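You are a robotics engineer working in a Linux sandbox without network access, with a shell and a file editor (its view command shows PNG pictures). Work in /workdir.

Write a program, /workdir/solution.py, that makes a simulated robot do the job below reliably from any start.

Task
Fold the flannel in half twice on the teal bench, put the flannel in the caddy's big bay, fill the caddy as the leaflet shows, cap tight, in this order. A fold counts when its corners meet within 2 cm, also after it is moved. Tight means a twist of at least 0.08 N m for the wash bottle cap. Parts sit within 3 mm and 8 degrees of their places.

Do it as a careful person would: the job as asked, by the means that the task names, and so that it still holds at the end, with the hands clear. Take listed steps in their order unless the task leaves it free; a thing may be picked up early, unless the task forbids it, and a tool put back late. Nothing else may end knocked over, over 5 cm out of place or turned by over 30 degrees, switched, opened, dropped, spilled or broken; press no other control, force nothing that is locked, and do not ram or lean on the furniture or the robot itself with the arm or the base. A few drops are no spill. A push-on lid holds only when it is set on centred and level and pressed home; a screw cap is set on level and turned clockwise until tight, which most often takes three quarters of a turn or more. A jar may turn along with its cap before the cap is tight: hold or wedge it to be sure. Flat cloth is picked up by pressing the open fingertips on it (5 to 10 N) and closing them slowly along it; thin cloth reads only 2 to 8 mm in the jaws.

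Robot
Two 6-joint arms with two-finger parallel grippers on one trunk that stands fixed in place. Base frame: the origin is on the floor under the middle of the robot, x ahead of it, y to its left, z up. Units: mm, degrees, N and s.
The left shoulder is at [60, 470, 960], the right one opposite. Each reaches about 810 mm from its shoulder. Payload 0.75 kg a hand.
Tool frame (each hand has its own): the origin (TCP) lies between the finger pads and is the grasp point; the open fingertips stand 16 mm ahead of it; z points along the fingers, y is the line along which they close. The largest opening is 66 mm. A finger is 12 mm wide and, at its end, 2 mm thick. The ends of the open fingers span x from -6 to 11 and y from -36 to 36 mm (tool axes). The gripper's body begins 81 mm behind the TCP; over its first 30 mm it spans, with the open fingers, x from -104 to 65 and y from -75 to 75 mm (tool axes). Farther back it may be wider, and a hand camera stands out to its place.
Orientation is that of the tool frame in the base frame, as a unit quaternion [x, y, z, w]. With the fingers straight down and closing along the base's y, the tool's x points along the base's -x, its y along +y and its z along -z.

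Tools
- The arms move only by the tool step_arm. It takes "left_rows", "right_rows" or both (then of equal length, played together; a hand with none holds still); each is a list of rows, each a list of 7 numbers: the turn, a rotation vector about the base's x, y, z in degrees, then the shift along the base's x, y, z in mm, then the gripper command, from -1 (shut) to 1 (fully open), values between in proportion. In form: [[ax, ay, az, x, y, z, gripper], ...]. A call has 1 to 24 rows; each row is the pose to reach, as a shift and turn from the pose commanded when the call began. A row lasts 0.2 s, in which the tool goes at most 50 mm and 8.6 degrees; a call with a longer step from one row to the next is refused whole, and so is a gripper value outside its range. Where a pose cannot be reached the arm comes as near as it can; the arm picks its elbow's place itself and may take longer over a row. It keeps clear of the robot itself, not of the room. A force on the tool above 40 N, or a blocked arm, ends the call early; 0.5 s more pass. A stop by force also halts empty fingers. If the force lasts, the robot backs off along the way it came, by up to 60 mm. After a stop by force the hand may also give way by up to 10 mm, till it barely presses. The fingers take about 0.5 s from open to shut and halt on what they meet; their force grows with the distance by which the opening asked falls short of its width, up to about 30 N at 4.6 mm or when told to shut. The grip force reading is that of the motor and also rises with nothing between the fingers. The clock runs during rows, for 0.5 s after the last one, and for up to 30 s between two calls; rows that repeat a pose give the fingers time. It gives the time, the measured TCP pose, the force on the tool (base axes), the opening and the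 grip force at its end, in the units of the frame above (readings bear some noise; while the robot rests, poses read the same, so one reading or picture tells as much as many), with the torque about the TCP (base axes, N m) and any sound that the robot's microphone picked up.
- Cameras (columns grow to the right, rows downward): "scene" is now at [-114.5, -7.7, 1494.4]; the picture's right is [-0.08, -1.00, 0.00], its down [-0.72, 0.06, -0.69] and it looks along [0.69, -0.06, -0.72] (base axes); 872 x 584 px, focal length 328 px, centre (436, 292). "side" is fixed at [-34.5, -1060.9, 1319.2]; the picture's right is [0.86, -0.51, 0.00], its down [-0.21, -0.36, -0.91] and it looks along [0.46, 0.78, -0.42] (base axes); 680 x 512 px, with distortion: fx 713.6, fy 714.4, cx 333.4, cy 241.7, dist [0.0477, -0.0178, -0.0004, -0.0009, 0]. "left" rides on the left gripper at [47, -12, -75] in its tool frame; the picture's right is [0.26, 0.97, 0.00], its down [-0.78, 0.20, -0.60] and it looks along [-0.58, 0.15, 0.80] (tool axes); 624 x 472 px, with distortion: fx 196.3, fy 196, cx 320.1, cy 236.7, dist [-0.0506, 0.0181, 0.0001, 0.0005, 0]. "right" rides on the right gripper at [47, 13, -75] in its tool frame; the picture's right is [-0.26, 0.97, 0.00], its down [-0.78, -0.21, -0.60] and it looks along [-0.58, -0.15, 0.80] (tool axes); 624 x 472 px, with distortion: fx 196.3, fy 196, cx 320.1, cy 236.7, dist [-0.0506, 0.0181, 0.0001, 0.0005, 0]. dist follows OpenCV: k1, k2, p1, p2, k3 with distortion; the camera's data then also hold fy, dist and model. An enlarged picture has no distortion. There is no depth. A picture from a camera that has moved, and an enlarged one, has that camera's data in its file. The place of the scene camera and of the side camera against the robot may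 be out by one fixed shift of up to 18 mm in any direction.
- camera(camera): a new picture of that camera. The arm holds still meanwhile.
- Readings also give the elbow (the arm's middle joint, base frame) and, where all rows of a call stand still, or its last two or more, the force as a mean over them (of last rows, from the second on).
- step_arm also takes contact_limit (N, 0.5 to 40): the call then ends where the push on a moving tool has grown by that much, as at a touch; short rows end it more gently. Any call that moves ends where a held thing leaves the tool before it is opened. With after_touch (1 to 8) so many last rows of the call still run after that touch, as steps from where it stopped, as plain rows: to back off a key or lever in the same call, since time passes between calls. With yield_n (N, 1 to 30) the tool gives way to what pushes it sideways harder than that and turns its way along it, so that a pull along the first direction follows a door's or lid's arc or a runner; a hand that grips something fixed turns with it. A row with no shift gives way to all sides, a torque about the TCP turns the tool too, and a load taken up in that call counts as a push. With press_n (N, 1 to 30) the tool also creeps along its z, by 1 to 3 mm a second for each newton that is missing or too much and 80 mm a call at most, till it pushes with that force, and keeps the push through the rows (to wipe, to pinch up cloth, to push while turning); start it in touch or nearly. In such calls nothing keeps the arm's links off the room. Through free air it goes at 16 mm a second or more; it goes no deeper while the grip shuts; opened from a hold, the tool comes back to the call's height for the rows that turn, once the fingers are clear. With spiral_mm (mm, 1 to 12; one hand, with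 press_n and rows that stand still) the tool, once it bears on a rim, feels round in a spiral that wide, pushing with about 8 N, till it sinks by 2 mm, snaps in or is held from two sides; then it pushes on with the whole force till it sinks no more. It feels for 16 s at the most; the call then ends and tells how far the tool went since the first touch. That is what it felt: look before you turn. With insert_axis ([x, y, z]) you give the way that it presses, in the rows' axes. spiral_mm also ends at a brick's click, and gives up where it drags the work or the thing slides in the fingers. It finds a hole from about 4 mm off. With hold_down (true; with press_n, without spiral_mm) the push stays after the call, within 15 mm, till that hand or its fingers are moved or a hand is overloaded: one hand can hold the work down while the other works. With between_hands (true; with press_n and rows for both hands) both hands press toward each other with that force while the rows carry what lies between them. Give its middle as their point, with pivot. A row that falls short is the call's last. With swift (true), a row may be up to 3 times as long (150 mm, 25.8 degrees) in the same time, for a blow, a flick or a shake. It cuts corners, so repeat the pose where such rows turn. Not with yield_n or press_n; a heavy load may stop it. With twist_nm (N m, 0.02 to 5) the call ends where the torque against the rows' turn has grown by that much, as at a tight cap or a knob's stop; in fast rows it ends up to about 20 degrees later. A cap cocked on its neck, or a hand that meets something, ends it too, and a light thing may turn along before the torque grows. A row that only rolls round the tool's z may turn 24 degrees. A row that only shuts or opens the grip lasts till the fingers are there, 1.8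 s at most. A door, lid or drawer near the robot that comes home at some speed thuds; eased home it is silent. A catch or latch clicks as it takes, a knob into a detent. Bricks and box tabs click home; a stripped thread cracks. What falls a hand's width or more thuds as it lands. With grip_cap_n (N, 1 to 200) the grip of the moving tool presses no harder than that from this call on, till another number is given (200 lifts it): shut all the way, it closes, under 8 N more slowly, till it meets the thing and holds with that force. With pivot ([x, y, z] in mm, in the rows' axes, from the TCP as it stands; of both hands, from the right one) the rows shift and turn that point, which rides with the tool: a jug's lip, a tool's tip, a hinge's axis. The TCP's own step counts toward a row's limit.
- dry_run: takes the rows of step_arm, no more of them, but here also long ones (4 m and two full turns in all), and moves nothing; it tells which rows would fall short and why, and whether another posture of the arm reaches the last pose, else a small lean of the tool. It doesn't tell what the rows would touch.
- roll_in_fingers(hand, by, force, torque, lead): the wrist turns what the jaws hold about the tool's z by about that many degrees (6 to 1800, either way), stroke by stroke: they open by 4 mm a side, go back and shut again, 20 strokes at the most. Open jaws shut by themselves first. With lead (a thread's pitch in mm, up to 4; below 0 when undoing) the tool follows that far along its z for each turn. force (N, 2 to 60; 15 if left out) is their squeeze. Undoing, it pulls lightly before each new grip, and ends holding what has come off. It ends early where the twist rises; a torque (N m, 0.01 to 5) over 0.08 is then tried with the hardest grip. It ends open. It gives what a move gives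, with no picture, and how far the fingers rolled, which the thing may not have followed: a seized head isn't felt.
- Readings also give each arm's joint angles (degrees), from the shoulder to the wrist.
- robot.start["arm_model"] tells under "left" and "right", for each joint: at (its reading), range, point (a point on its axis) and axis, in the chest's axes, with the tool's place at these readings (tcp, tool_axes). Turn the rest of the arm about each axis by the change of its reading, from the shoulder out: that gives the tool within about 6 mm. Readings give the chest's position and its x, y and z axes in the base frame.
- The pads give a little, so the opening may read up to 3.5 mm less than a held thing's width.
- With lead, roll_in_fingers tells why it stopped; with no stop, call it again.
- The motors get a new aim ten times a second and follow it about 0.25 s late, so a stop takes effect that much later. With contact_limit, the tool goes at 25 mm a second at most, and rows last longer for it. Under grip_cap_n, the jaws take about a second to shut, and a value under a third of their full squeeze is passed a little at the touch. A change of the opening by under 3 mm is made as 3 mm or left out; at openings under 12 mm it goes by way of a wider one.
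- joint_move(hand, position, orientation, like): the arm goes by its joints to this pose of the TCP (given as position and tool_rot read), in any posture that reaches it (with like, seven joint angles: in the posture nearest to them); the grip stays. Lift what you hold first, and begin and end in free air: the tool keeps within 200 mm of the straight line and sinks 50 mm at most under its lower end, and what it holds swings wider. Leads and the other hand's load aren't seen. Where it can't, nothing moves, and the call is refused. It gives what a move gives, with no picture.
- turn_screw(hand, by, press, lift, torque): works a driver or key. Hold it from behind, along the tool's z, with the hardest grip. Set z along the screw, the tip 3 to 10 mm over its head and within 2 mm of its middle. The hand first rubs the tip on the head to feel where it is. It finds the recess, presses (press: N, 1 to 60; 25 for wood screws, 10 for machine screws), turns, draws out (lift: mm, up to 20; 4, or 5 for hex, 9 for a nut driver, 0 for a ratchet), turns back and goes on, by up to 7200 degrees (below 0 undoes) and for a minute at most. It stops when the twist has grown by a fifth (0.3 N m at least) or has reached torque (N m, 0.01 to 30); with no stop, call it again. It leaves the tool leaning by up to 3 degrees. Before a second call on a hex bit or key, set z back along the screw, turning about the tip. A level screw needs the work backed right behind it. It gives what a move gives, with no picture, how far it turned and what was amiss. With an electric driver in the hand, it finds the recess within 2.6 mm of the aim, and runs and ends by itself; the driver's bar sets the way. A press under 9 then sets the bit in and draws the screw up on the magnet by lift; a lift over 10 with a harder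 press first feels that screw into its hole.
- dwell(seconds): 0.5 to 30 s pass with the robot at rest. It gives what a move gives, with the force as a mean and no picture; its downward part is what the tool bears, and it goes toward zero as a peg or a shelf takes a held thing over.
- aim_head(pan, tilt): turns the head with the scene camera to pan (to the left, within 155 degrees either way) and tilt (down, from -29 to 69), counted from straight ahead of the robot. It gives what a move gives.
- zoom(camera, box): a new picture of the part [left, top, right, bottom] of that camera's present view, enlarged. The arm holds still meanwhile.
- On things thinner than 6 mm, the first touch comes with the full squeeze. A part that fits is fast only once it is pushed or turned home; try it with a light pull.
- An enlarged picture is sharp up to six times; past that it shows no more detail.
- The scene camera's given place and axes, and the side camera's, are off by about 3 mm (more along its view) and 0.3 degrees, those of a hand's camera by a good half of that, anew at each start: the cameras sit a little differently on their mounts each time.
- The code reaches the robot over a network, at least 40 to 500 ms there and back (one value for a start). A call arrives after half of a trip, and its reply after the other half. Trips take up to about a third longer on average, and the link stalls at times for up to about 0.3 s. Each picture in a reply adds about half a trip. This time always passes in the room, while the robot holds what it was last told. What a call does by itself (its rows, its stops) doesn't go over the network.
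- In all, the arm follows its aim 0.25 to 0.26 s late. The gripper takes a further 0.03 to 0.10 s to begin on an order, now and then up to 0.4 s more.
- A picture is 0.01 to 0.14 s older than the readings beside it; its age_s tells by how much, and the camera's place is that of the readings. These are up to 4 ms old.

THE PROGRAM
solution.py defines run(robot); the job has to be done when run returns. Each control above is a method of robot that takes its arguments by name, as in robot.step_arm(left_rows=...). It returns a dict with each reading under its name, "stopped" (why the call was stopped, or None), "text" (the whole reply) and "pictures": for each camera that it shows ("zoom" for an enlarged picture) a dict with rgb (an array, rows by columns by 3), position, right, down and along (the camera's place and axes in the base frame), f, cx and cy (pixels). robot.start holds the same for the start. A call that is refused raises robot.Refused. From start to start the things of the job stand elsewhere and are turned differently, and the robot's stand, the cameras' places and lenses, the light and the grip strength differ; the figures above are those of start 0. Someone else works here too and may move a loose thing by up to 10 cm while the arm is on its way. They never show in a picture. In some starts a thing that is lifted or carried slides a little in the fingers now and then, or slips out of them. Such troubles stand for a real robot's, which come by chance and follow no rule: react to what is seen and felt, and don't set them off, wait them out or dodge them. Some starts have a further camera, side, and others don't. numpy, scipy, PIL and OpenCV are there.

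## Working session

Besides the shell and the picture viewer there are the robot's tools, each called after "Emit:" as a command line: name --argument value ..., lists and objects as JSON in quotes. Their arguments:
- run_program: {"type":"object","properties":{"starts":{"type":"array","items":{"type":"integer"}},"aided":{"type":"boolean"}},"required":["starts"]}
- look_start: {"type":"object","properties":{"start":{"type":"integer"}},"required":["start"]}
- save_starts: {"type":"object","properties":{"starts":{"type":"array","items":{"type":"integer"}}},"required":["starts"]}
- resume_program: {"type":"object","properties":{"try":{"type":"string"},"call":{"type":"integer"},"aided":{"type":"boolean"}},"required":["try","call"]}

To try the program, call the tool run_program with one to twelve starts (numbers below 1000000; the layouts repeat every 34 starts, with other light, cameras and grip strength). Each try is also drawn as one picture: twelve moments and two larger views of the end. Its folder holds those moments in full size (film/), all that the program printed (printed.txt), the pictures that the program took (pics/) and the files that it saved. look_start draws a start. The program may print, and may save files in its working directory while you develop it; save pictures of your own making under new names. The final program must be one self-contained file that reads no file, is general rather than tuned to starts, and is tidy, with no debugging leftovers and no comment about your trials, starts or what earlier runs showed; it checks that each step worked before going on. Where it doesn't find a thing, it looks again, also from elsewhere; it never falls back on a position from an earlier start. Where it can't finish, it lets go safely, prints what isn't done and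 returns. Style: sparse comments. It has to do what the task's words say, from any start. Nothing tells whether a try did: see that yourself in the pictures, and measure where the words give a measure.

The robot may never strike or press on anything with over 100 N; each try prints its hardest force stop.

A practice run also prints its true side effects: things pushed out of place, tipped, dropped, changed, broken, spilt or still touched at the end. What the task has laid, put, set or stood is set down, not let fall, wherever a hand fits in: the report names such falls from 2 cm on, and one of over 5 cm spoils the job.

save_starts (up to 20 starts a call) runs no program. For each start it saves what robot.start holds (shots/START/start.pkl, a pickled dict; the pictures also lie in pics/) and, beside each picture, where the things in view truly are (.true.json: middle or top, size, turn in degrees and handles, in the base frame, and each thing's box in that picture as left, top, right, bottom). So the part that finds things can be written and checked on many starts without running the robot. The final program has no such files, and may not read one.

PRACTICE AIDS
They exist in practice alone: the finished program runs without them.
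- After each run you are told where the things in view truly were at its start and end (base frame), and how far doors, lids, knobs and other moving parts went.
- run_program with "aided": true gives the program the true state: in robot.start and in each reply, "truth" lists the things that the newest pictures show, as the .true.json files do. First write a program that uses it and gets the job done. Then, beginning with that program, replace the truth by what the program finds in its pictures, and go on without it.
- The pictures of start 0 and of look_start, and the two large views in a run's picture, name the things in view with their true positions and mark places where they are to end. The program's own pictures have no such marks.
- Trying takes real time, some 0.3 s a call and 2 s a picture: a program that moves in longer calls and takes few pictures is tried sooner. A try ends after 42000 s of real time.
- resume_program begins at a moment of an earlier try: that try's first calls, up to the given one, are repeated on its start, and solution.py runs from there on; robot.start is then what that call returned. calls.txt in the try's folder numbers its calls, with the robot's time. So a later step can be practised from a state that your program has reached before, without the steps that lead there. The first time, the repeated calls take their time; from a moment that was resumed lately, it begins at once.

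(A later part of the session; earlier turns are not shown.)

Emit:
run_program --starts '[0,7,9,27,14,15,6,16,5,2]' --aided true

```text
start 0: the program ran to its end; ended at 676 s after 320 calls; force stops 0; side effects: none; picture: runs/164_start0/film.png
truly, at the start (base frame, mm): flannel middle [431.0, 273.0, 741.0], its own corners [[231.0, 368.0, 741.0], [333.0, 84.0, 741.0], [621.0, 180.0, 741.0], [519.0, 465.0, 743.0]], 100% lying open; teal bench top [570.0, 80.0, 740.0], turned -90.0 degrees; caddy's big bay top [501.0, -70.0, 748.0], turned -90.0 degrees; velvet record brush middle [349.0, -418.0, 758.0], turned -81.0 degrees; record wash bottle middle [443.0, -451.0, 780.0], turned 168.0 degrees; record weight middle [442.0, -272.0, 758.0], turned -60.0 degrees; spindle adapter middle [570.0, -318.0, 749.0], turned 134.0 degrees; spindle adapter middle [652.0, -247.0, 749.0], turned -53.0 degrees; stylus brush middle [673.0, -386.0, 760.0], turned -169.0 degrees; wash bottle cap middle [291.0, -245.0, 749.0], turned -62.0 degrees; record care caddy middle [435.0, -70.0, 761.0], turned -90.0 degrees
truly, at the end (base frame, mm): flannel middle [525.0, -32.0, 755.0], its own corners [[593.0, 20.0, 749.0], [593.0, 25.0, 752.0], [591.0, 24.0, 750.0], [592.0, 23.0, 749.0]], 23% lying open; teal bench top [570.0, 80.0, 740.0], turned -90.0 degrees; caddy's big bay top [501.0, -71.0, 748.0], turned -90.0 degrees; velvet record brush middle [349.0, -418.0, 758.0], turned -81.0 degrees; record wash bottle middle [443.0, -451.0, 780.0], turned 168.0 degrees; record weight middle [442.0, -272.0, 758.0], turned -60.0 degrees; spindle adapter middle [570.0, -318.0, 749.0], turned 134.0 degrees; spindle adapter middle [652.0, -247.0, 749.0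], turned -53.0 degrees; stylus brush middle [673.0, -386.0, 760.0], turned -169.0 degrees; wash bottle cap middle [291.0, -245.0, 749.0], turned -62.0 degrees; brush stand middle [545.0, -235.0, 749.0], turned 180.0 degrees

start 7: the program ran to its end; ended at 1513 s after 754 calls; force stops 0; side effects: none; picture: runs/164_start7/film.png
truly, at the start (base frame, mm): flannel middle [402.0, 266.0, 741.0], its own corners [[246.0, 423.0, 741.0], [245.0, 121.0, 741.0], [549.0, 115.0, 741.0], [549.0, 417.0, 743.0]], 100% lying open; teal bench top [520.0, 80.0, 740.0], turned -90.0 degrees; caddy's big bay top [451.0, -70.0, 748.0], turned -90.0 degrees; velvet record brush middle [242.0, -269.0, 758.0], turned -115.0 degrees; record wash bottle middle [383.0, -223.0, 780.0], turned -107.0 degrees; record weight middle [517.0, -308.0, 758.0], turned -141.0 degrees; spindle adapter middle [575.0, -392.0, 749.0], turned -51.0 degrees; spindle adapter middle [320.0, -273.0, 749.0], turned -163.0 degrees; stylus brush middle [401.0, -404.0, 760.0], turned 43.0 degrees; wash bottle cap middle [670.0, -215.0, 749.0], turned -3.0 degrees; brush stand middle [495.0, -235.0, 749.0], turned 180.0 degrees; record care caddy middle [385.0, -70.0, 761.0], turned -90.0 degrees
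truly, at the end (base frame, mm): flannel middle [442.0, -104.0, 752.0], its own corners [[522.0, -56.0, 749.0], [519.0, -50.0, 753.0], [524.0, -37.0, 749.0], [509.0, -38.0, 749.0]], 27% lying open; teal bench top [520.0, 80.0, 740.0], turned -90.0 degrees; caddy's big bay top [447.0, -114.0, 748.0], turned -97.0 degrees; velvet record brush middle [242.0, -269.0, 758.0], turned -115.0 degrees; record wash bottle middle [383.0, -229.0, 780.0], turned -99.0 degrees; record weight middle [517.0, -308.0, 758.0], turned -141.0 degrees; spindle adapter middle [575.0, -392.0, 749.0], turned -51.0 degrees; spindle adapter middle [320.0, -273.0, 749.0], turned -163.0 degrees; stylus brush middle [401.0, -404.0, 760.0], turned 43.0 degrees; wash bottle cap middle [670.0, -215.0, 749.0], turned -3.0 degrees; brush stand middle [494.0, -244.0, 749.0], turned -178.0 degrees
Not done: put it in the big bay (the flannel could not be brought into the bay)

start 9: the program ran to its end; ended at 585 s after 249 calls; force stops 0; side effects: none; picture: runs/164_start9/film.png
truly, at the start (base frame, mm): flannel middle [475.0, 216.0, 741.0], its own corners [[327.0, 381.0, 741.0], [310.0, 80.0, 741.0], [613.0, 57.0, 741.0], [630.0, 358.0, 743.0]], 100% lying open; teal bench top [570.0, 30.0, 740.0], turned -90.0 degrees; caddy's big bay top [501.0, -120.0, 748.0], turned -90.0 degrees; velvet record brush middle [295.0, -314.0, 758.0], turned -89.0 degrees; record wash bottle middle [475.0, -273.0, 780.0], turned -32.0 degrees; record weight middle [428.0, -413.0, 758.0], turned -83.0 degrees; spindle adapter middle [529.0, -392.0, 749.0], turned 111.0 degrees; spindle adapter middle [599.0, -304.0, 749.0], turned 91.0 degrees; stylus brush middle [384.0, -315.0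, 760.0], turned -133.0 degrees; wash bottle cap middle [245.0, -268.0, 749.0], turned -85.0 degrees; brush stand middle [545.0, -285.0, 749.0], turned 180.0 degrees; record care caddy middle [435.0, -120.0, 761.0], turned -90.0 degrees
truly, at the end (base frame, mm): flannel middle [532.0, -89.0, 758.0], its own corners [[594.0, -33.0, 750.0], [593.0, -30.0, 752.0], [593.0, -31.0, 750.0], [579.0, -30.0, 749.0]], 20% lying open; teal bench top [570.0, 30.0, 740.0], turned -90.0 degrees; caddy's big bay top [501.0, -125.0, 748.0], turned -91.0 degrees; velvet record brush middle [295.0, -314.0, 758.0], turned -89.0 degrees; record wash bottle middle [475.0, -273.0, 780.0], turned -32.0 degrees; record weight middle [428.0, -413.0, 758.0], turned -83.0 degrees; spindle adapter middle [529.0, -392.0, 749.0], turned 111.0 degrees; spindle adapter middle [599.0, -304.0, 749.0], turned 91.0 degrees; stylus brush middle [384.0, -315.0, 760.0], turned -133.0 degrees; wash bottle cap middle [245.0, -268.0, 749.0], turned -85.0 degrees; brush stand middle [545.0, -285.0, 749.0], turned 180.0 degrees; record care caddy middle [434.0, -124.0, 761.0], turned -91.0 degrees

start 27: the program ran to its end; ended at 495 s after 237 calls; force stops 0; side effects: none; picture: runs/164_start27/film.png
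truly, at the start (base frame, mm): flannel middle [488.0, 252.0, 741.0], its own corners [[309.0, 382.0, 741.0], [356.0, 84.0, 741.0], [657.0, 126.0, 741.0], [610.0, 424.0, 743.0]], 100% lying open; teal bench top [620.0, 30.0, 740.0], turned -90.0 degrees; caddy's big bay top [551.0, -120.0, 748.0], turned -90.0 degrees; velvet record brush middle [384.0, -271.0, 758.0], turned -175.0 degrees; record wash bottle middle [451.0, -457.0, 780.0], turned -30.0 degrees; record weight middle [529.0, -315.0, 758.0], turned 73.0 degrees; spindle adapter middle [420.0, -376.0, 749.0], turned -77.0 degrees; spindle adapter middle [613.0, -378.0, 749.0], turned 67.0 degrees; stylus brush middle [509.0, -414.0, 760.0], turned -134.0 degrees; wash bottle cap middle [321.0, -330.0, 749.0], turned -169.0 degrees; record care caddy middle [485.0, -120.0, 761.0], turned -90.0 degrees; brush stand middle [595.0, -285.0, 749.0], turned 180.0 degrees
truly, at the end (base frame, mm): flannel middle [563.0, -90.0, 753.0], its own corners [[636.0, -26.0, 749.0], [622.0, -15.0, 765.0], [622.0, -24.0, 752.0], [624.0, -25.0, 749.0]], 27% lying open; teal bench top [620.0, 30.0, 740.0], turned -90.0 degrees; caddy's big bay top [551.0, -120.0, 748.0], turned -90.0 degrees; velvet record brush middle [384.0, -271.0, 758.0], turned -175.0 degrees; record wash bottle middle [451.0, -457.0, 780.0], turned -30.0 degrees; record weight middle [529.0, -315.0, 758.0], turned 73.0 degrees; spindle adapter middle [420.0, -376.0, 749.0], turned -77.0 degrees; spindle adapter middle [613.0, -378.0, 749.0], turned 67.0 degrees; stylus brush middle [509.0, -414.0, 760.0], turned -134.0 degrees; wash bottle cap middle [321.0, -330.0, 749.0], turned -169.0 degrees; brush stand middle [595.0, -285.0, 749.0],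 turned 180.0 degrees

start 14: the program ran to its end; ended at 645 s after 270 calls; force stops 0; side effects: none; picture: runs/164_start14/film.png
truly, at the start (base frame, mm): flannel middle [460.0, 183.0, 741.0], its own corners [[253.0, 264.0, 741.0], [375.0, -12.0, 741.0], [655.0, 105.0, 744.0], [534.0, 381.0, 743.0]], 100% lying open; teal bench top [570.0, -20.0, 740.0], turned -90.0 degrees; caddy's big bay top [501.0, -170.0, 748.0], turned -90.0 degrees; velvet record brush middle [311.0, -475.0, 758.0], turned -177.0 degrees; record wash bottle middle [419.0, -541.0, 780.0], turned 42.0 degrees; record weight middle [484.0, -365.0, 758.0], turned -95.0 degrees; spindle adapter middle [546.0, -468.0, 749.0], turned 155.0 degrees; spindle adapter middle [284.0, -338.0, 749.0], turned -162.0 degrees; stylus brush middle [744.0, -343.0, 760.0], turned -31.0 degrees; wash bottle cap middle [661.0, -367.0, 749.0], turned 115.0 degrees; record care caddy middle [435.0, -170.0, 761.0], turned -90.0 degrees; brush stand middle [545.0, -335.0, 749.0], turned -180.0 degrees
truly, at the end (base frame, mm): flannel middle [523.0, -134.0, 755.0], its own corners [[593.0, -80.0, 749.0], [593.0, -63.0, 771.0], [585.0, -74.0, 749.0], [585.0, -77.0, 770.0]], 25% lying open; teal bench top [570.0, -20.0, 740.0], turned -90.0 degrees; caddy's big bay top [502.0, -170.0, 748.0], turned -90.0 degrees; velvet record brush middle [311.0, -475.0, 758.0], turned -177.0 degrees; record wash bottle middle [419.0, -541.0, 780.0], turned 42.0 degrees; record weight middle [484.0, -365.0, 758.0], turned -95.0 degrees; spindle adapter middle [546.0, -468.0, 749.0], turned 155.0 degrees; spindle adapter middle [284.0, -338.0, 749.0], turned -162.0 degrees; stylus brush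 middle [744.0, -343.0, 760.0], turned -31.0 degrees; wash bottle cap middle [661.0, -367.0, 749.0], turned 115.0 degrees; brush stand middle [545.0, -335.0, 749.0], turned -180.0 degrees; record care caddy middle [435.0, -170.0, 761.0], turned -90.0 degrees

start 15: the program ran to its end; ended at 767 s after 363 calls; force stops 0; side effects: none; picture: runs/164_start15/film.png
truly, at the start (base frame, mm): flannel middle [414.0, 344.0, 741.0], its own corners [[254.0, 497.0, 741.0], [261.0, 195.0, 741.0], [565.0, 197.0, 741.0], [557.0, 499.0, 743.0]], 100% lying open; teal bench top [570.0, 130.0, 740.0], turned -90.0 degrees; caddy's big bay top [501.0, -20.0, 748.0], turned -90.0 degrees; velvet record brush middle [275.0, -199.0, 758.0], turned -90.0 degrees; record wash bottle middle [458.0, -365.0, 780.0], turned -154.0 degrees; record weight middle [426.0, -211.0, 758.0], turned -7.0 degrees; spindle adapter middle [407.0, -293.0, 749.0], turned -106.0 degrees; spindle adapter middle [500.0, -294.0, 749.0], turned 142.0 degrees; stylus brush middle [687.0, -267.0, 760.0], turned -93.0 degrees; wash bottle cap middle [323.0, -340.0, 749.0], turned 97.0 degrees; record care caddy middle [435.0, -20.0, 761.0], turned -90.0 degrees; brush stand middle [545.0, -185.0, 749.0], turned 180.0 degrees; leaflet middle [761.0, 34.0, 873.0], turned -85.0 degrees
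truly, at the end (base frame, mm): flannel middle [527.0, 17.0, 756.0], its own corners [[592.0, 56.0, 749.0], [591.0, 75.0, 754.0], [588.0, 75.0, 749.0], [590.0, 72.0, 756.0]], 22% lying open; teal bench top [570.0, 130.0, 740.0], turned -90.0 degrees; caddy's big bay top [501.0, -22.0, 748.0], turned -89.0 degrees; velvet record brush middle [275.0, -199.0, 758.0], turned -90.0 degrees; record wash bottle middle [458.0, -365.0, 780.0], turned -154.0 degrees; record weight middle [426.0, -211.0, 758.0], turned -7.0 degrees; spindle adapter middle [407.0, -293.0, 749.0], turned -106.0 degrees; spindle adapter middle [500.0, -294.0, 749.0], turned 142.0 degrees; stylus brush middle [687.0, -267.0, 760.0], turned -93.0 degrees; wash bottle cap middle [323.0, -340.0, 749.0], turned 97.0 degrees; brush stand middle [545.0, -185.0, 749.0], turned 180.0 degrees

start 6: the program ran to its end; ended at 1132 s after 489 calls; force stops 0; side effects: none; picture: runs/164_start6/film.png
truly, at the start (base frame, mm): flannel middle [492.0, 287.0, 741.0], its own corners [[321.0, 427.0, 741.0], [351.0, 127.0, 741.0], [654.0, 151.0, 741.0], [623.0, 452.0, 743.0]], 100% lying open; teal bench top [620.0, 80.0, 740.0], turned -90.0 degrees; caddy's big bay top [551.0, -70.0, 748.0], turned -90.0 degrees; velvet record brush middle [372.0, -266.0, 758.0], turned 72.0 degrees; record wash bottle middle [409.0, -362.0, 780.0], turned -19.0 degrees; record weight middle [497.0, -355.0, 758.0], turned 144.0 degrees; spindle adapter middle [519.0, -226.0, 749.0], turned -63.0 degrees; spindle adapter middle [686.0, -356.0, 749.0], turned -48.0 degrees; stylus brush middle [657.0, -205.0, 760.0], turned -172.0 degrees; wash bottle cap middle [499.0, -288.0, 749.0], turned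 -121.0 degrees; record care caddy middle [485.0, -70.0, 761.0], turned -90.0 degrees; brush stand middle [595.0, -235.0, 749.0], turned 180.0 degrees
truly, at the end (base frame, mm): flannel middle [578.0, -24.0, 760.0], its own corners [[634.0, 26.0, 749.0], [650.0, 31.0, 778.0], [622.0, 26.0, 749.0], [631.0, 24.0, 749.0]], 21% lying open; teal bench top [620.0, 80.0, 740.0], turned -90.0 degrees; caddy's big bay top [552.0, -70.0, 748.0], turned -90.0 degrees; velvet record brush middle [372.0, -266.0, 758.0], turned 72.0 degrees; record wash bottle middle [409.0, -362.0, 780.0], turned -19.0 degrees; record weight middle [497.0, -355.0, 758.0], turned 144.0 degrees; spindle adapter middle [519.0, -226.0, 749.0], turned -63.0 degrees; spindle adapter middle [686.0, -356.0, 749.0], turned -48.0 degrees; stylus brush middle [657.0, -205.0, 760.0], turned -172.0 degrees; wash bottle cap middle [499.0, -288.0, 749.0], turned -121.0 degrees; brush stand middle [595.0, -235.0, 749.0], turned 180.0 degrees

start 16: the program ran to its end; ended at 1182 s after 447 calls; force stops 0; side effects: none; picture: runs/164_start16/film.png
truly, at the start (base frame, mm): flannel middle [510.0, 160.0, 741.0], its own corners [[378.0, 339.0, 741.0], [333.0, 40.0, 741.0], [633.0, -12.0, 741.0], [678.0, 287.0, 743.0]], 100% lying open; teal bench top [620.0, -20.0, 740.0], turned -90.0 degrees; caddy's big bay top [551.0, -170.0, 748.0], turned -90.0 degrees; velvet record brush middle [442.0, -346.0, 758.0], turned -96.0 degrees; record wash bottle middle [411.0, -506.0, 780.0], turned -2.0 degrees; record weight middle [733.0, -388.0, 758.0], turned -33.0 degrees; spindle adapter middle [727.0, -311.0, 749.0], turned -153.0 degrees; spindle adapter middle [557.0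, -454.0, 749.0], turned 125.0 degrees; stylus brush middle [323.0, -355.0, 760.0], turned 175.0 degrees; wash bottle cap middle [648.0, -427.0, 749.0], turned 108.0 degrees; record care caddy middle [485.0, -170.0, 761.0], turned -90.0 degrees; brush stand middle [595.0, -335.0, 749.0], turned -180.0 degrees
truly, at the end (base frame, mm): flannel middle [437.0, 35.0, 743.0], its own corners [[570.0, 126.0, 743.0], [299.0, 98.0, 742.0], [295.0, 95.0, 741.0], [567.0, 116.0, 741.0]], 49% lying open; teal bench top [620.0, -20.0, 740.0], turned -90.0 degrees; caddy's big bay top [551.0, -170.0, 748.0], turned -90.0 degrees; velvet record brush middle [442.0, -346.0, 758.0], turned -96.0 degrees; record wash bottle middle [411.0, -506.0, 780.0], turned -2.0 degrees; record weight middle [733.0, -388.0, 758.0], turned -33.0 degrees; spindle adapter middle [727.0, -311.0, 749.0], turned -153.0 degrees; spindle adapter middle [557.0, -454.0, 749.0], turned 125.0 degrees; stylus brush middle [323.0, -355.0, 760.0], turned 175.0 degrees; wash bottle cap middle [648.0, -427.0, 749.0], turned 108.0 degrees; brush stand middle [595.0, -335.0, 749.0], turned -180.0 degrees; record care caddy middle [485.0, -170.0, 761.0], turned -90.0 degrees
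Not done: fold the flannel twice; put it in the big bay (the flannel could not be folded)

start 5: the program ran to its end; ended at 517 s after 253 calls; force stops 0; side effects: none; picture: runs/164_start5/film.png
truly, at the start (base frame, mm): flannel middle [511.0, 173.0, 741.0], its own corners [[325.0, 294.0, 741.0], [388.0, -1.0, 741.0], [686.0, 56.0, 741.0], [624.0, 352.0, 743.0]], 100% lying open; teal bench top [670.0, -20.0, 740.0], turned -90.0 degrees; caddy's big bay top [601.0, -170.0, 748.0], turned -90.0 degrees; velvet record brush middle [376.0, -417.0, 758.0], turned 109.0 degrees; record wash bottle middle [774.0, -379.0, 780.0], turned -127.0 degrees; record weight middle [617.0, -405.0, 758.0], turned -59.0 degrees; spindle adapter middle [705.0, -390.0, 749.0], turned -115.0 degrees; spindle adapter middle [484.0, -492.0, 749.0], turned -58.0 degrees; stylus brush middle [503.0, -429.0, 760.0], turned -48.0 degrees; wash bottle cap middle [541.0, -359.0, 749.0], turned -131.0 degrees; record care caddy middle [535.0, -170.0, 761.0], turned -90.0 degrees
truly, at the end (base frame, mm): flannel middle [627.0, -135.0, 755.0], its own corners [[693.0, -78.0, 749.0], [693.0, -74.0, 751.0], [693.0, -75.0, 750.0], [692.0, -76.0, 749.0]], 24% lying open; teal bench top [670.0, -20.0, 740.0], turned -90.0 degrees; caddy's big bay top [601.0, -170.0, 748.0], turned -90.0 degrees; velvet record brush middle [376.0, -417.0, 758.0], turned 109.0 degrees; record wash bottle middle [774.0, -379.0, 780.0], turned -127.0 degrees; record weight middle [617.0, -405.0, 758.0], turned -59.0 degrees; spindle adapter middle [705.0, -390.0, 749.0], turned -115.0 degrees; spindle adapter middle [484.0, -492.0, 749.0], turned -58.0 degrees; stylus brush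 middle [503.0, -429.0, 760.0], turned -48.0 degrees; wash bottle cap middle [541.0, -359.0, 749.0], turned -131.0 degrees; brush stand middle [645.0, -335.0, 749.0], turned -180.0 degrees; record care caddy middle [535.0, -170.0, 761.0], turned -90.0 degrees

start 2: the program ran to its end; ended at 525 s after 241 calls; force stops 0; side effects: none; picture: runs/164_start2/film.png
truly, at the start (base frame, mm): flannel middle [479.0, 171.0, 741.0], its own corners [[301.0, 303.0, 741.0], [347.0, 6.0, 741.0], [647.0, 44.0, 741.0], [602.0, 343.0, 743.0]], 100% lying open; teal bench top [570.0, 30.0, 740.0], turned -90.0 degrees; caddy's big bay top [501.0, -120.0, 748.0], turned -90.0 degrees; velvet record brush middle [469.0, -365.0, 758.0], turned 143.0 degrees; record wash bottle middle [564.0, -380.0, 780.0], turned 85.0 degrees; record weight middle [645.0, -340.0, 758.0], turned 82.0 degrees; spindle adapter middle [305.0, -300.0, 749.0], turned -61.0 degrees; spindle adapter middle [351.0, -424.0, 749.0], turned -62.0 degrees; stylus brush middle [466.0, -280.0, 760.0], turned -121.0 degrees; wash bottle cap middle [417.0, -254.0, 749.0], turned 8.0 degrees; record care caddy middle [435.0, -120.0, 761.0], turned -90.0 degrees; brush stand middle [545.0, -285.0, 749.0], turned 180.0 degrees
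truly, at the end (base frame, mm): flannel middle [520.0, -86.0, 754.0], its own corners [[593.0, -26.0, 751.0], [588.0, -24.0, 754.0], [583.0, -24.0, 750.0], [584.0, -25.0, 749.0]], 25% lying open; teal bench top [570.0, 30.0, 740.0], turned -90.0 degrees; caddy's big bay top [501.0, -120.0, 748.0], turned -90.0 degrees; velvet record brush middle [469.0, -365.0, 758.0], turned 143.0 degrees; record wash bottle middle [564.0, -380.0, 780.0], turned 85.0 degrees; record weight middle [645.0, -340.0, 758.0], turned 82.0 degrees; spindle adapter middle [305.0, -300.0, 749.0], turned -61.0 degrees; spindle adapter middle [351.0, -424.0, 749.0], turned -62.0 degrees; stylus brush middle [466.0, -280.0, 760.0], turned -121.0 degrees; wash bottle cap middle [417.0, -254.0, 749.0], turned 8.0 degrees; brush stand middle [545.0, -285.0, 749.0], turned 180.0 degrees
```

```bash
cd /workdir && cat src/q_fold.py
```

```text
# ---------------------------------------------------------------- folding

# For so many layers: the jaws' opening when they are set on the cloth, their push, and down to what opening they push.
PINCHES = {1: (38, 6, 0), 2: (50, 18, 21)}
SQUARED = 117  # from the second crease to a wall, when the ends of all layers bear against it


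def tip_pose(arm, p, yaw=0.0, width=0.0, lean=10.0, dip=0.0):
    """The hand turned to the other one, jaws along yaw, its nearer fingertip at p (z from the bench).
    It leans further, and then tips forward, as far as its reach demands."""
    side = np.sign(arm.shoulder[1])
    for total in np.arange(lean, 85):
        over = min(total, max(lean, 35))
        R = rot(np.cross(toward(yaw), UP) * (dip + total - over) * DEG) @ hand_pose(p, yaw - 90 * side, over)[:3, :3]
        T = pose(p + UP * (BENCH + 6 * np.sin(over * DEG)), R) @ pose((-4, side * width / 2, -TIP))
        if arm.stretch(T) < -8:
            break
    return T


def level_pose(arm, p, facing, lean=0.0):
    """The middle between the fingertips at p (z from the bench), leaning toward facing, and more if the reach demands."""
    for lean in np.arange(lean, 60, 0.5):
        T = hand_pose(p + UP * (BENCH + 6 * np.sin(lean * DEG)), facing, lean) @ pose((-4, 0, -TIP))
        if arm.stretch(T) < -10:
            break
    return T


def above(p, height):
    return np.asarray(p) * (1, 1, 0) + height * UP


class Folding(Parts):
    """Folds the flannel with both hands beside the caddy, and brings it into the bay."""

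    def flannel(self):
        """With the hands out of the way: the outline of the flannel on the bench."""
        self.park_both()
        low, high = self.caddy[:3, 3] + vec(-240, 60, 0), self.caddy[:3, 3] + vec(260, 700, 0)
        view = self.scene(box_corners(low, high))
        view.hide(apply(self.caddy, box_corners((-165, -103, 0), (165, 103, RIM))), 2)
        view.hide(apply(self.leaflet, PAGE * (1, 1, 0.94) + 18 * UP), 0)
        points = flannel_points(view, low, high, 2)
        if len(points) < 8000:
            raise Trouble("the flannel was not found")
        outline = Outline(points if len(points) > 70000 else flannel_points(view, low, high, 5))
        note('outline', outline.corners[:, :2].round().tolist(), 2 * outline.half[:2], outline.yaw); cloth_note(self, view, 'flannel', seen=outline.corners)  #dev
        return outline

    # Hands on the cloth

    def poses(self, points, yaw=0.0, share=38.0, **shape):
        """Poses for the hands at these points. Close together they lean apart, the right one by share at least."""
        poses = {arm: tip_pose(arm, p, yaw, **shape) for arm, p in points.items()}
        if len(points) == 2 and norm(points[self.left] - points[self.right]) < 200:
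            poses[self.right] = tip_pose(self.right, points[self.right], yaw, lean=share, **shape)
            lean = np.degrees(np.arcsin(poses[self.right][:3, 2] @ toward(yaw + 90)))
            poses[self.left] = tip_pose(self.left, points[self.left], yaw, lean=max(64 - lean, 20), **shape)
        return poses

    def move(self, stops, speed, yaw=0.0, trim=False, arms=None, **shape):
        poses = [self.poses(points, yaw, **shape) for points in stops]
        go({arm: [P[arm] for P in poses] for arm in arms or stops[0]}, speed=speed, width=shape.get("width"), trim=trim)

    def hover(self, points, yaw=0.0, **shape):
        for arm, T in self.poses(points, yaw, **shape).items():
            self.travel(T, arm=arm, width=shape.get("width", 0))

    def press(self, arms, drop, force, tries=5):
        """Lowers the hands by drop and presses down with about this force, until they are raised again."""
        free = {arm: np.clip(arm.value("wrist_force")[2], 1.5, 6) for arm in arms}
        more = dict.fromkeys(arms, force)
        for lower in [drop] + [0] * (tries - 1):
            for arm in more:
                arm.push += more[arm]
            if lower:
                go({arm: [shifted(arm.aim, -UP * lower)] for arm in more}, speed=30)
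            else:
                play({arm: ([arm.holding(arm.goal)], arm.grip) for arm in more})
            short = {arm: force + free[arm] - arm.value("wrist_force")[2] for arm in more}
            note('  press', [(a.side, '%.1f push %.1f f %.1f' % (tip_height(a), a.push, force - short[a]), a.value('wrist_force')[:2]) for a in more])  #dev
            more = {arm: max(min(short[arm], force), (580 / norm((arm.aim[:3, 3] - arm.shoulder)[:2])) ** 2)
                    for arm in more if short[arm] > force / 5}
            if not more:
                break

    def tow(self, arm, spot, shift):
        """Pulls the flannel along by a spot near its leading edge, under the shut fingertips."""
        T = hand_pose(above(spot, BENCH + 2), heading(shift), 20) @ pose((-4, 0, -TIP))
        self.travel(shifted(T, 40 * UP), arm=arm, width=0)
        arm.go(shifted(T, 10 * UP), speed=80)
        self.press([arm], 10, 8)
        arm.go(shifted(arm.aim, shift), speed=40)
        note('  towed', shift, arm.value('wrist_force'), tip_height(arm))  #dev
        arm.go(shifted(arm.aim, 50 * UP), speed=80)

    def slide(self, outline, end, spots):
        """Drags the flannel to this pose under the shut fingertips, set on these spots of it, without swinging it out."""
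        def least(T):
            return apply(T, SQUARE * outline.half).min(0) * vec(1, 1, 0)

        def at(T, height):
            return {arm: above(apply(T, spot), height) for arm, spot in spots.items()}

        change = gap(end, outline.T)
        bound = np.minimum(least(outline.T), least(end))
        path = [nudged(outline.T, change * s) for s in np.linspace(0, 1, int(norm(change * vec(1, 1, 0, 0, 0, 190)) / 25) + 2)]
        path = [shifted(T, np.maximum(bound - least(T), 0)) for T in path]
        self.hover(at(path[0], 40))
        self.move([at(path[0], 12)], 80)
        self.press(spots, 11, 5)
        self.move([at(T, 1) for T in path[1:]], 70)
        note('  slid', [(a.side, a.value('wrist_force')) for a in spots])  #dev
        self.move([at(path[-1], 50)], 80)

    def gather(self, arms, force, width=0):
        """Shuts the pressing fingers slowly. From this width on they only brush the cloth."""
        for _ in range(4):
            try:
                set_widths(arms, width, int((arms[0].width - width) / 8) + 1)
                break
            except Stopped:
                if max(arm.width for arm in arms) < width + 5:
                    break
                for arm in arms:
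                    arm.grip = arm.grip_for(arm.width)
                self.press(arms, 0, force)
        if width:
            cloth_note(self, self.scene(widened(self.left.aim[None, :3, 3], 160)), 'gathered')  #dev
            for arm in arms:
                arm.push = 0.0
            go({arm: [shifted(arm.T, UP)] for arm in arms}, speed=30)
            note('  raised', [round(tip_height(a), 1) for a in arms], [round(a.value('wrist_force')[2]) for a in arms])  #dev
        for _ in range(2):
            with suppress(Stopped):
                return set_widths(arms, 0, int(arms[0].width / 8) + 1)

    # The folds

    def pinch_middle(self, outline, layers):
        """Pinches up a ridge across the flannel's middle, with all its layers. Returns the two points that are held,
        or None if the flannel is no longer where the outline has it."""
        yaw, ahead, missing = outline.yaw, toward(outline.yaw), self.hands
        local = apply(inv(outline.T), outline.points)
        across = local[np.abs(local[:, 0]) < 22, 1]
        width, force, ridge = PINCHES[layers]
        spots = [(0, y, 1.5 * layers) for y in (across.max() - 24, across.min() + 27)]
        points = dict(zip(self.hands, apply(outline.T, spots)))

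        def at(height):
            return {arm: above(p - ahead * width / 2, height) for arm, p in points.items()}

        def holds(arm):
            view = arm.look(widened(points[arm][None], 60))
            lines = [line_near(view, points[arm] + way * 42 * ahead, ahead, 12) for way in (-1, 1)]
            keep_view(view, what='ridge', seen=[p for p in lines if p is not None]); note('  ridge', arm.side, arm.width, [p if p is None else round(float((p - points[arm]) @ ahead), 1) for p in lines])  #dev
            return 2.5 < arm.width < 8.7 if layers > 1 and arm is self.left else 1.1 < arm.width < 12

        self.hover(at(35), yaw, width=width)
        for attempt in range(4):
            self.move([at(20)], 50, yaw, True, missing, width=width)
            for arm in missing:
                view = arm.look(widened(points[arm][None], 40))
                seen = line_near(view, points[arm], ahead, 18)
                note('  line', arm.side, seen if seen is None else (seen - points[arm]) @ ahead); keep_view(view, what='line', seen=seen)  #dev
                if seen is None and not attempt:
                    return None
                points[arm] = points[arm] if seen is None else seen
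            self.move([at(10)], 40, yaw, True, missing, width=width)
            self.press(missing, 9, force + attempt)
            note('  tips', [(a.side, apply(a.T, (4, 0, TIP)) - points[a]) for a in missing])  #dev
            self.gather(missing, force, ridge)
            cloth_note(self, self.scene(widened(outline.corners, 40)), 'pinched')  #dev
            missing = [arm for arm in missing if not holds(arm)]
            if not missing:
                return points
            set_widths(missing, width, 2)
        raise Trouble("the flannel could not be pinched up")

    def fold(self, outline, layers):
        """Lifts the flannel by its middle line till both halves hang, and lays it down away from the robot."""
        points = self.pinch_middle(outline, layers)
        if not points:
            return
        apart = norm(points[self.left] - points[self.right])
        x, y = self.place[0], self.place[1] + 32
        x = min(x + 80, self.right.shoulder[0] + np.sqrt(700 ** 2 - (y - self.right.shoulder[1]) ** 2))

        def at(back, height):
            return {self.left: vec(x - back, y + apart, height), self.right: vec(x - back, y, height)}

        self.move([{arm: above(p, height) for arm, p in points.items()} for height in (60, 160)], 80, outline.yaw)
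        cloth_note(self, self.scene(widened(outline.corners, 40)), 'lifted')  #dev
        self.move([at(168, 155)], 80)
        checkpoint(self, 'hung%d' % layers)  #dev
        self.move([at(153, 138), at(103, 108), at(55, 64), at(14, 18), at(0, 3 + 3 * layers)], 80)
        set_widths(self.hands, 28, 2)
        self.move([at(-6, 35), at(0, 70)], 60, width=28)
        checkpoint(self, 'fold%d' % layers)  #dev

    @property
    def place(self):
        """Where the middle of the flannel's right edge is to lie for a fold: beside the caddy, as near as the bench allows."""
        return vec(max(self.caddy[0, 3] - 55, 380), self.caddy[1, 3] + 125, 0)

    def right_reach(self, p):
        return norm((p - self.right.shoulder)[:2])

    def next_move(self, outline, layers):
        """Folds the flannel if it lies right for that, or else draws it there. Halved, it has to lie lengthwise."""
        half, crosswise = HALF / layers, layers > 1 and outline.half[0] < outline.half[1]
        end = flat_pose(self.place[0], self.place[1] + half, -92 * crosswise)
        back = np.clip(305 - min(end[0, 3], outline.T[0, 3] + 99 * crosswise), -110, 0)
        spots = [(back, 120, 0), (back, -125, 0)] if layers == 1 else [(115, 20, 0), (back, -10, 0)]
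        spots = dict(zip(self.hands, apply(flat_pose(0, 0, 90 * crosswise, 0), spots)))
        room = outline.corners[1:3, 1].min() - self.place[1] + 5
        pinch = apply(outline.T, (0, -half, 0))
        if self.right_reach(apply(outline.T, spots[self.right])) > 705 and room > 15:
            self.tow(self.left, apply(outline.T, (np.clip(6 * outline.yaw, -50, 90), 22 - outline.half[1], 0)), toward(-90) * room)
        elif crosswise or abs(outline.yaw) > 10 or pinch[0] < 345 or self.right_reach(pinch) > max(self.right_reach(self.place) + 12, 640):
            self.slide(outline, end, spots)
        else:
            checkpoint(self, 'placed%d' % layers)  #dev
            self.fold(outline, layers)

    def fold_twice(self):
        """Looks at the flannel before each move, and goes by the size that it has."""
        for _ in range(14):
            outline = self.flannel()
            try:
                if outline.measures(HALF, HALF, 36):
                    return self.square_up()
                if outline.measures(2 * HALF, 2 * HALF + 8, 30):
                    outline.complete()
                    self.next_move(outline, 1)
                elif outline.measures(HALF, 2 * HALF, 32):
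                    self.next_move(outline, 2)
                else:
                    raise Trouble("the flannel does not lie flat and square")
            except Stopped:
                self.let_be()
        raise Trouble("the flannel could not be folded")

    # The folded packet

    @property
    def bay(self):
        return self.caddy @ pose(above(BAY, 0))

    @property
    def clearing(self):
        """Where the packet lies beside the caddy while it is turned."""
        return vec(max(self.caddy[0, 3] - 60, 400), self.caddy[1, 3] + 209, 0)

    def packet(self):
        """With the hands out of the way: the outline of the folded flannel, in the bay or beside it,
        and by how many quarter turns its loose corners, where the red hems meet, come to lie at the far left."""
        self.park_both()
        low, high = self.bay[:3, 3] + vec(-300, -115, 0), self.bay[:3, 3] + vec(135, 450, 0)
        view = self.scene(box_corners(low, high))
        points = flannel_points(view, low, high, 12, 0.65)
        if len(points) < 8000:
            raise Trouble("the flannel was not found")
        outline, red = Outline(points), view.pick(redness(view), view.project(points + 12 * UP))
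        view.hide(np.r_[points[::40], points[::40] + 30 * UP], 8)
        self.follow_caddy(view)
        hems = outline.reddest_sides(red)
        note('packet', apply(inv(self.bay), outline.corners)[:, :2].round().tolist(), 2 * outline.half[:2], outline.yaw, heading(hems)); cloth_note(self, view, 'packet', seen=outline.corners)  #dev
        return outline, round((45 - heading(hems)) / 90) % 4

    def line_up(self, outline, quarters, end, within):
        """Gives the packet one of the quarter turns that it needs, or else slides it to end. False if it lies there."""
        if quarters % 4:
            self.slide(outline, flat_pose(*self.clearing[:2], 103), {self.left: vec(58, 38, 0), self.right: vec(-50, -14, 0)})
        elif (np.abs(gap(outline.T, end)[[0, 1, 5]]) > within * vec(1, 1, DEG)).any():
            self.slide(outline, end, {self.left: vec(30, 50, 0), self.right: vec(-45, -45, 0)})
        else:
            return False
        return True

    def set_on(self, arm, T, width, force=6):
        """Sets the fingertips down from above, and presses."""
        self.travel(shifted(T, 50 * UP), arm=arm, width=width)
        arm.go(shifted(T, 17 * UP), speed=80, trim=True)
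        self.press([arm], 17, force, force - 1)

    def knock_up(self, outline, wall):
        """The left hand holds the packet by its second crease. In turns, the right fingertips push its open side in,
        and both take it along till the ends of all layers stand against the wall."""
        left, right = self.hands
        start = outline.folded_corner(180)
        side = apply(inv(start), outline.points)[:, 0].max()
        narrow, along = min(124, side - 40), apply(inv(wall) @ start, (120, 0, 0))[0]
        near, away = (wall @ flat_pose(along, -length, 4, 0) @ pose((-120, 0, 0)) for length in (SQUARED, SQUARED + 42))
        stops = [(start, narrow), (start, narrow + 10), (near, narrow + 8), (away, narrow + 8)]
        stops += [(away, narrow - 2), (away, narrow + 8), (near, narrow + 6)]

        def hold(T):
            return level_pose(left, above(apply(T, (84, 38, 0)), 3), heading(T[:3, 1]) + 6, 28)

        def finger(T, width, height=0):
            p = np.minimum(apply(inv(wall) @ T, (width + 3, 112, 0)), (np.inf, -28, 0))
            return tip_pose(right, above(apply(wall, p), height), lean=25, dip=10)

        note('  knock', side, *(inv(wall) @ start)[:2, 3])  #dev
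        self.set_on(left, hold(start), 66)
        self.set_on(right, finger(start, side + 10), 0, 2)
        go({left: [hold(T) for T, _ in stops], right: [finger(*stop) for stop in stops]}, speed=30)
        cloth_note(self, self.scene(widened(outline.corners, 90)), 'sided')  #dev
        right.go(finger(near, narrow + 32, 4), finger(near, narrow + 46, 50), speed=50)

    def square_up(self):
        """Brings the packet's corners together on the bench, against the caddy's wall."""
        knocks = 0
        for _ in range(9):
            outline, quarters = self.packet()
            wall = self.caddy @ flat_pose(0, 103, 180, 0)
            if knocks and (inv(wall) @ outline.folded_corner(180))[1, 3] > -SQUARED - 25 - 5 * knocks:
                note('squared', (inv(wall) @ outline.folded_corner(180))[1, 3]); checkpoint(self, 'squared')  #dev
                return
            with suppress(Stopped):
                if not self.line_up(outline, quarters - 2, flat_pose(*self.clearing[:2]), (25, 40, 15)):
                    checkpoint(self, 'turned')  #dev
                    self.knock_up(outline, wall)
                    knocks += 1
            self.let_be()
        raise Trouble("the flannel's corners could not be brought together")

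    # Into the bay

    def beside_bay(self):
        """Where the packet waits to cross the wall: nearer to the robot if the reach demands it."""
        for x in range(-4, -45, -4):
            if max(norm((apply(self.bay, (x + dx, y, 0)) - arm.shoulder)[:2])
                   for arm, dx, y in ((self.left, 40, 130), (self.right, 6, 155))) < 715:
                break
        return self.bay @ pose((x, 218, 0))

    def cross_wall(self, outline, bite):
        """The left hand presses the corners together and pushes, while the right one lifts the crease over the wall.
        Then the right one strokes back the top layer, which has run ahead, presses on all layers and draws them in."""
        left, right = self.hands
        ahead, inward = toward(outline.yaw), toward(outline.yaw + 90)
        pin, crease = outline.corners[3] - 36 * ahead - 26 * inward, outline.corners[1:3].mean(0) + 8 * ahead + bite * inward
        way = self.bay[:3, 1] * (131 - apply(inv(self.bay), pin)[1])
        pin = pin - ahead * np.clip(1.4 * (norm((pin + way - left.shoulder)[:2]) - 718), 0, 40)
        facings = {left: left.bearing(pin + way) - 10, right: right.bearing(crease) + 10}

        def at(arm, p, height):
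            return level_pose(arm, above(p, height), facings[arm], 38 if arm is left else 30)

        self.travel(at(left, pin, 50), arm=left, width=30)
        self.travel(at(right, crease, 50), arm=right, width=42)
        go({left: [at(left, pin, 16)], right: [at(right, crease, 15)]}, speed=60, trim=True)
        self.press(self.hands, 13, 6, 3)
        self.gather([right], 6)
        right.go(at(right, crease + 8 * inward, 30), at(right, crease + 20 * inward, 52), speed=50)
        note('  crease', right.width)  #dev
        if right.width < 1.2:
            return
        go({left: [at(left, pin + way * s, 3) for s in (0.55, 1)],
            right: [at(right, crease + way * s + slack * inward, height) for s, slack, height in ((0.55, 20, 52), (1, 12, 30))]}, speed=50)
        right.set_width(42, 3)
        start = apply(self.bay, (apply(inv(self.bay), crease)[0] + 6, 79, 0))
        landing = [level_pose(right, above(start - back * self.bay[:3, 1], height), 78, 37) for back, height in ((27, 45), (27, 34), (0, 14))]
        right.go(shifted(right.aim, 22 * UP), speed=60)
        go({left: [at(left, pin + way + 17 * inward, 3)], right: landing[:1]}, speed=50)
        checkpoint(self, 'draped')  #dev
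        right.go(landing[1], speed=50, trim=True)
        right.go(landing[2], speed=30)
        self.press([right], 3, 6, 3)
        cloth_note(self, self.scene(widened(outline.corners, 90)), 'pressed')  #dev
        left.go(shifted(left.aim, 50 * UP), speed=60)
        way = apply(self.bay, (12, -50, 0)) - start
        right.go(*(level_pose(right, above(start + way * s, 11), 78, 37 * (1 - s)) for s in np.linspace(0.2, 1, 5)), speed=50)
        right.go(shifted(right.aim, 45 * UP), speed=60)

    def drag(self, poses, spot, width):
        """Drags the packet over the bay's floor through these poses, under the open right fingertips set on this spot of it."""
        arm = self.right
        first, *way = (level_pose(arm, above(apply(T, spot), BAY[2] + 3), heading(T[:3, 1]) - 12) for T in poses)
        self.set_on(arm, first, width)
        arm.go(*way, speed=40)
        cloth_note(self, self.scene(widened(arm.aim[None, :3, 3], 140)), 'dragged')  #dev
        arm.go(shifted(arm.aim, 50 * UP), speed=60)

    def into_corner(self, outline, corner, row):
        """Squares the packet in the bay's corner, held this far from its second crease: by turns its open side and its ends."""
        start = outline.folded_corner()
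        free = apply(inv(start), outline.points)[:, 1].max() + 14
        stops = ((172, free, 0), (132, free, -2), (146, free, -1), (146, 111, 2), (146, 132, 0), (128, 132, -2), (137, SQUARED, 1))
        note('  knock', free - 14, *(inv(corner) @ start)[:2, 3])  #dev
        self.drag([start] + [corner @ flat_pose(-x, -y, turn, 0) for x, y, turn in stops], (78, row, 0), 66)

    def stow(self):
        """Turns the packet's second crease toward the caddy, brings the packet over the wall and squares it in the bay."""
        crossings = knocks = 0
        for _ in range(16):
            outline, quarters = self.packet()
            corner, local = self.bay @ pose((92, 97, 0)), apply(inv(self.bay), outline.points)
            middle, (low, high), over = local.mean(0), np.percentile(local, (1, 99), axis=0), local[local[:, 1] < 85]
            inside = -97 < low[0] < -25 and -99 < low[1] and high[1] < 101
            if inside and knocks and (outline.creases_from(corner) < vec(146, 136) + 3 * knocks).all():
                note('stowed', outline.creases_from(corner), low, high); checkpoint(self, 'stowed')  #dev
                return
            with suppress(Stopped):
                if inside:
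                    checkpoint(self, 'inside')  #dev
                    self.into_corner(outline, corner, 42 + 16 * (knocks % 2))
                    knocks += 1
                elif len(over) > 1500:
                    self.drag([self.bay @ pose(middle), self.bay], over.mean(0) - middle, 30)
                elif crossings > 3:
                    break
                elif not self.line_up(outline, quarters, self.beside_bay(), (15, 10, 8)):
                    checkpoint(self, 'beside')  #dev
                    crossings += 1
                    self.cross_wall(outline, 9 + 4 * crossings)
            self.let_be()
        raise Trouble("the flannel could not be brought into the bay")

    def let_be(self):
        """Opens the hands that pinch the flannel, close over it, and raises them."""
        for arm in self.hands:
            if arm.width < 20 and arm.aim[2, 3] < BENCH + 130:
                arm.go(shifted(arm.aim, UP * min(BENCH + 42 - arm.aim[2, 3], 0)), speed=50)
                arm.set_width(46, 2)
            self.rise(arm, 80)
```

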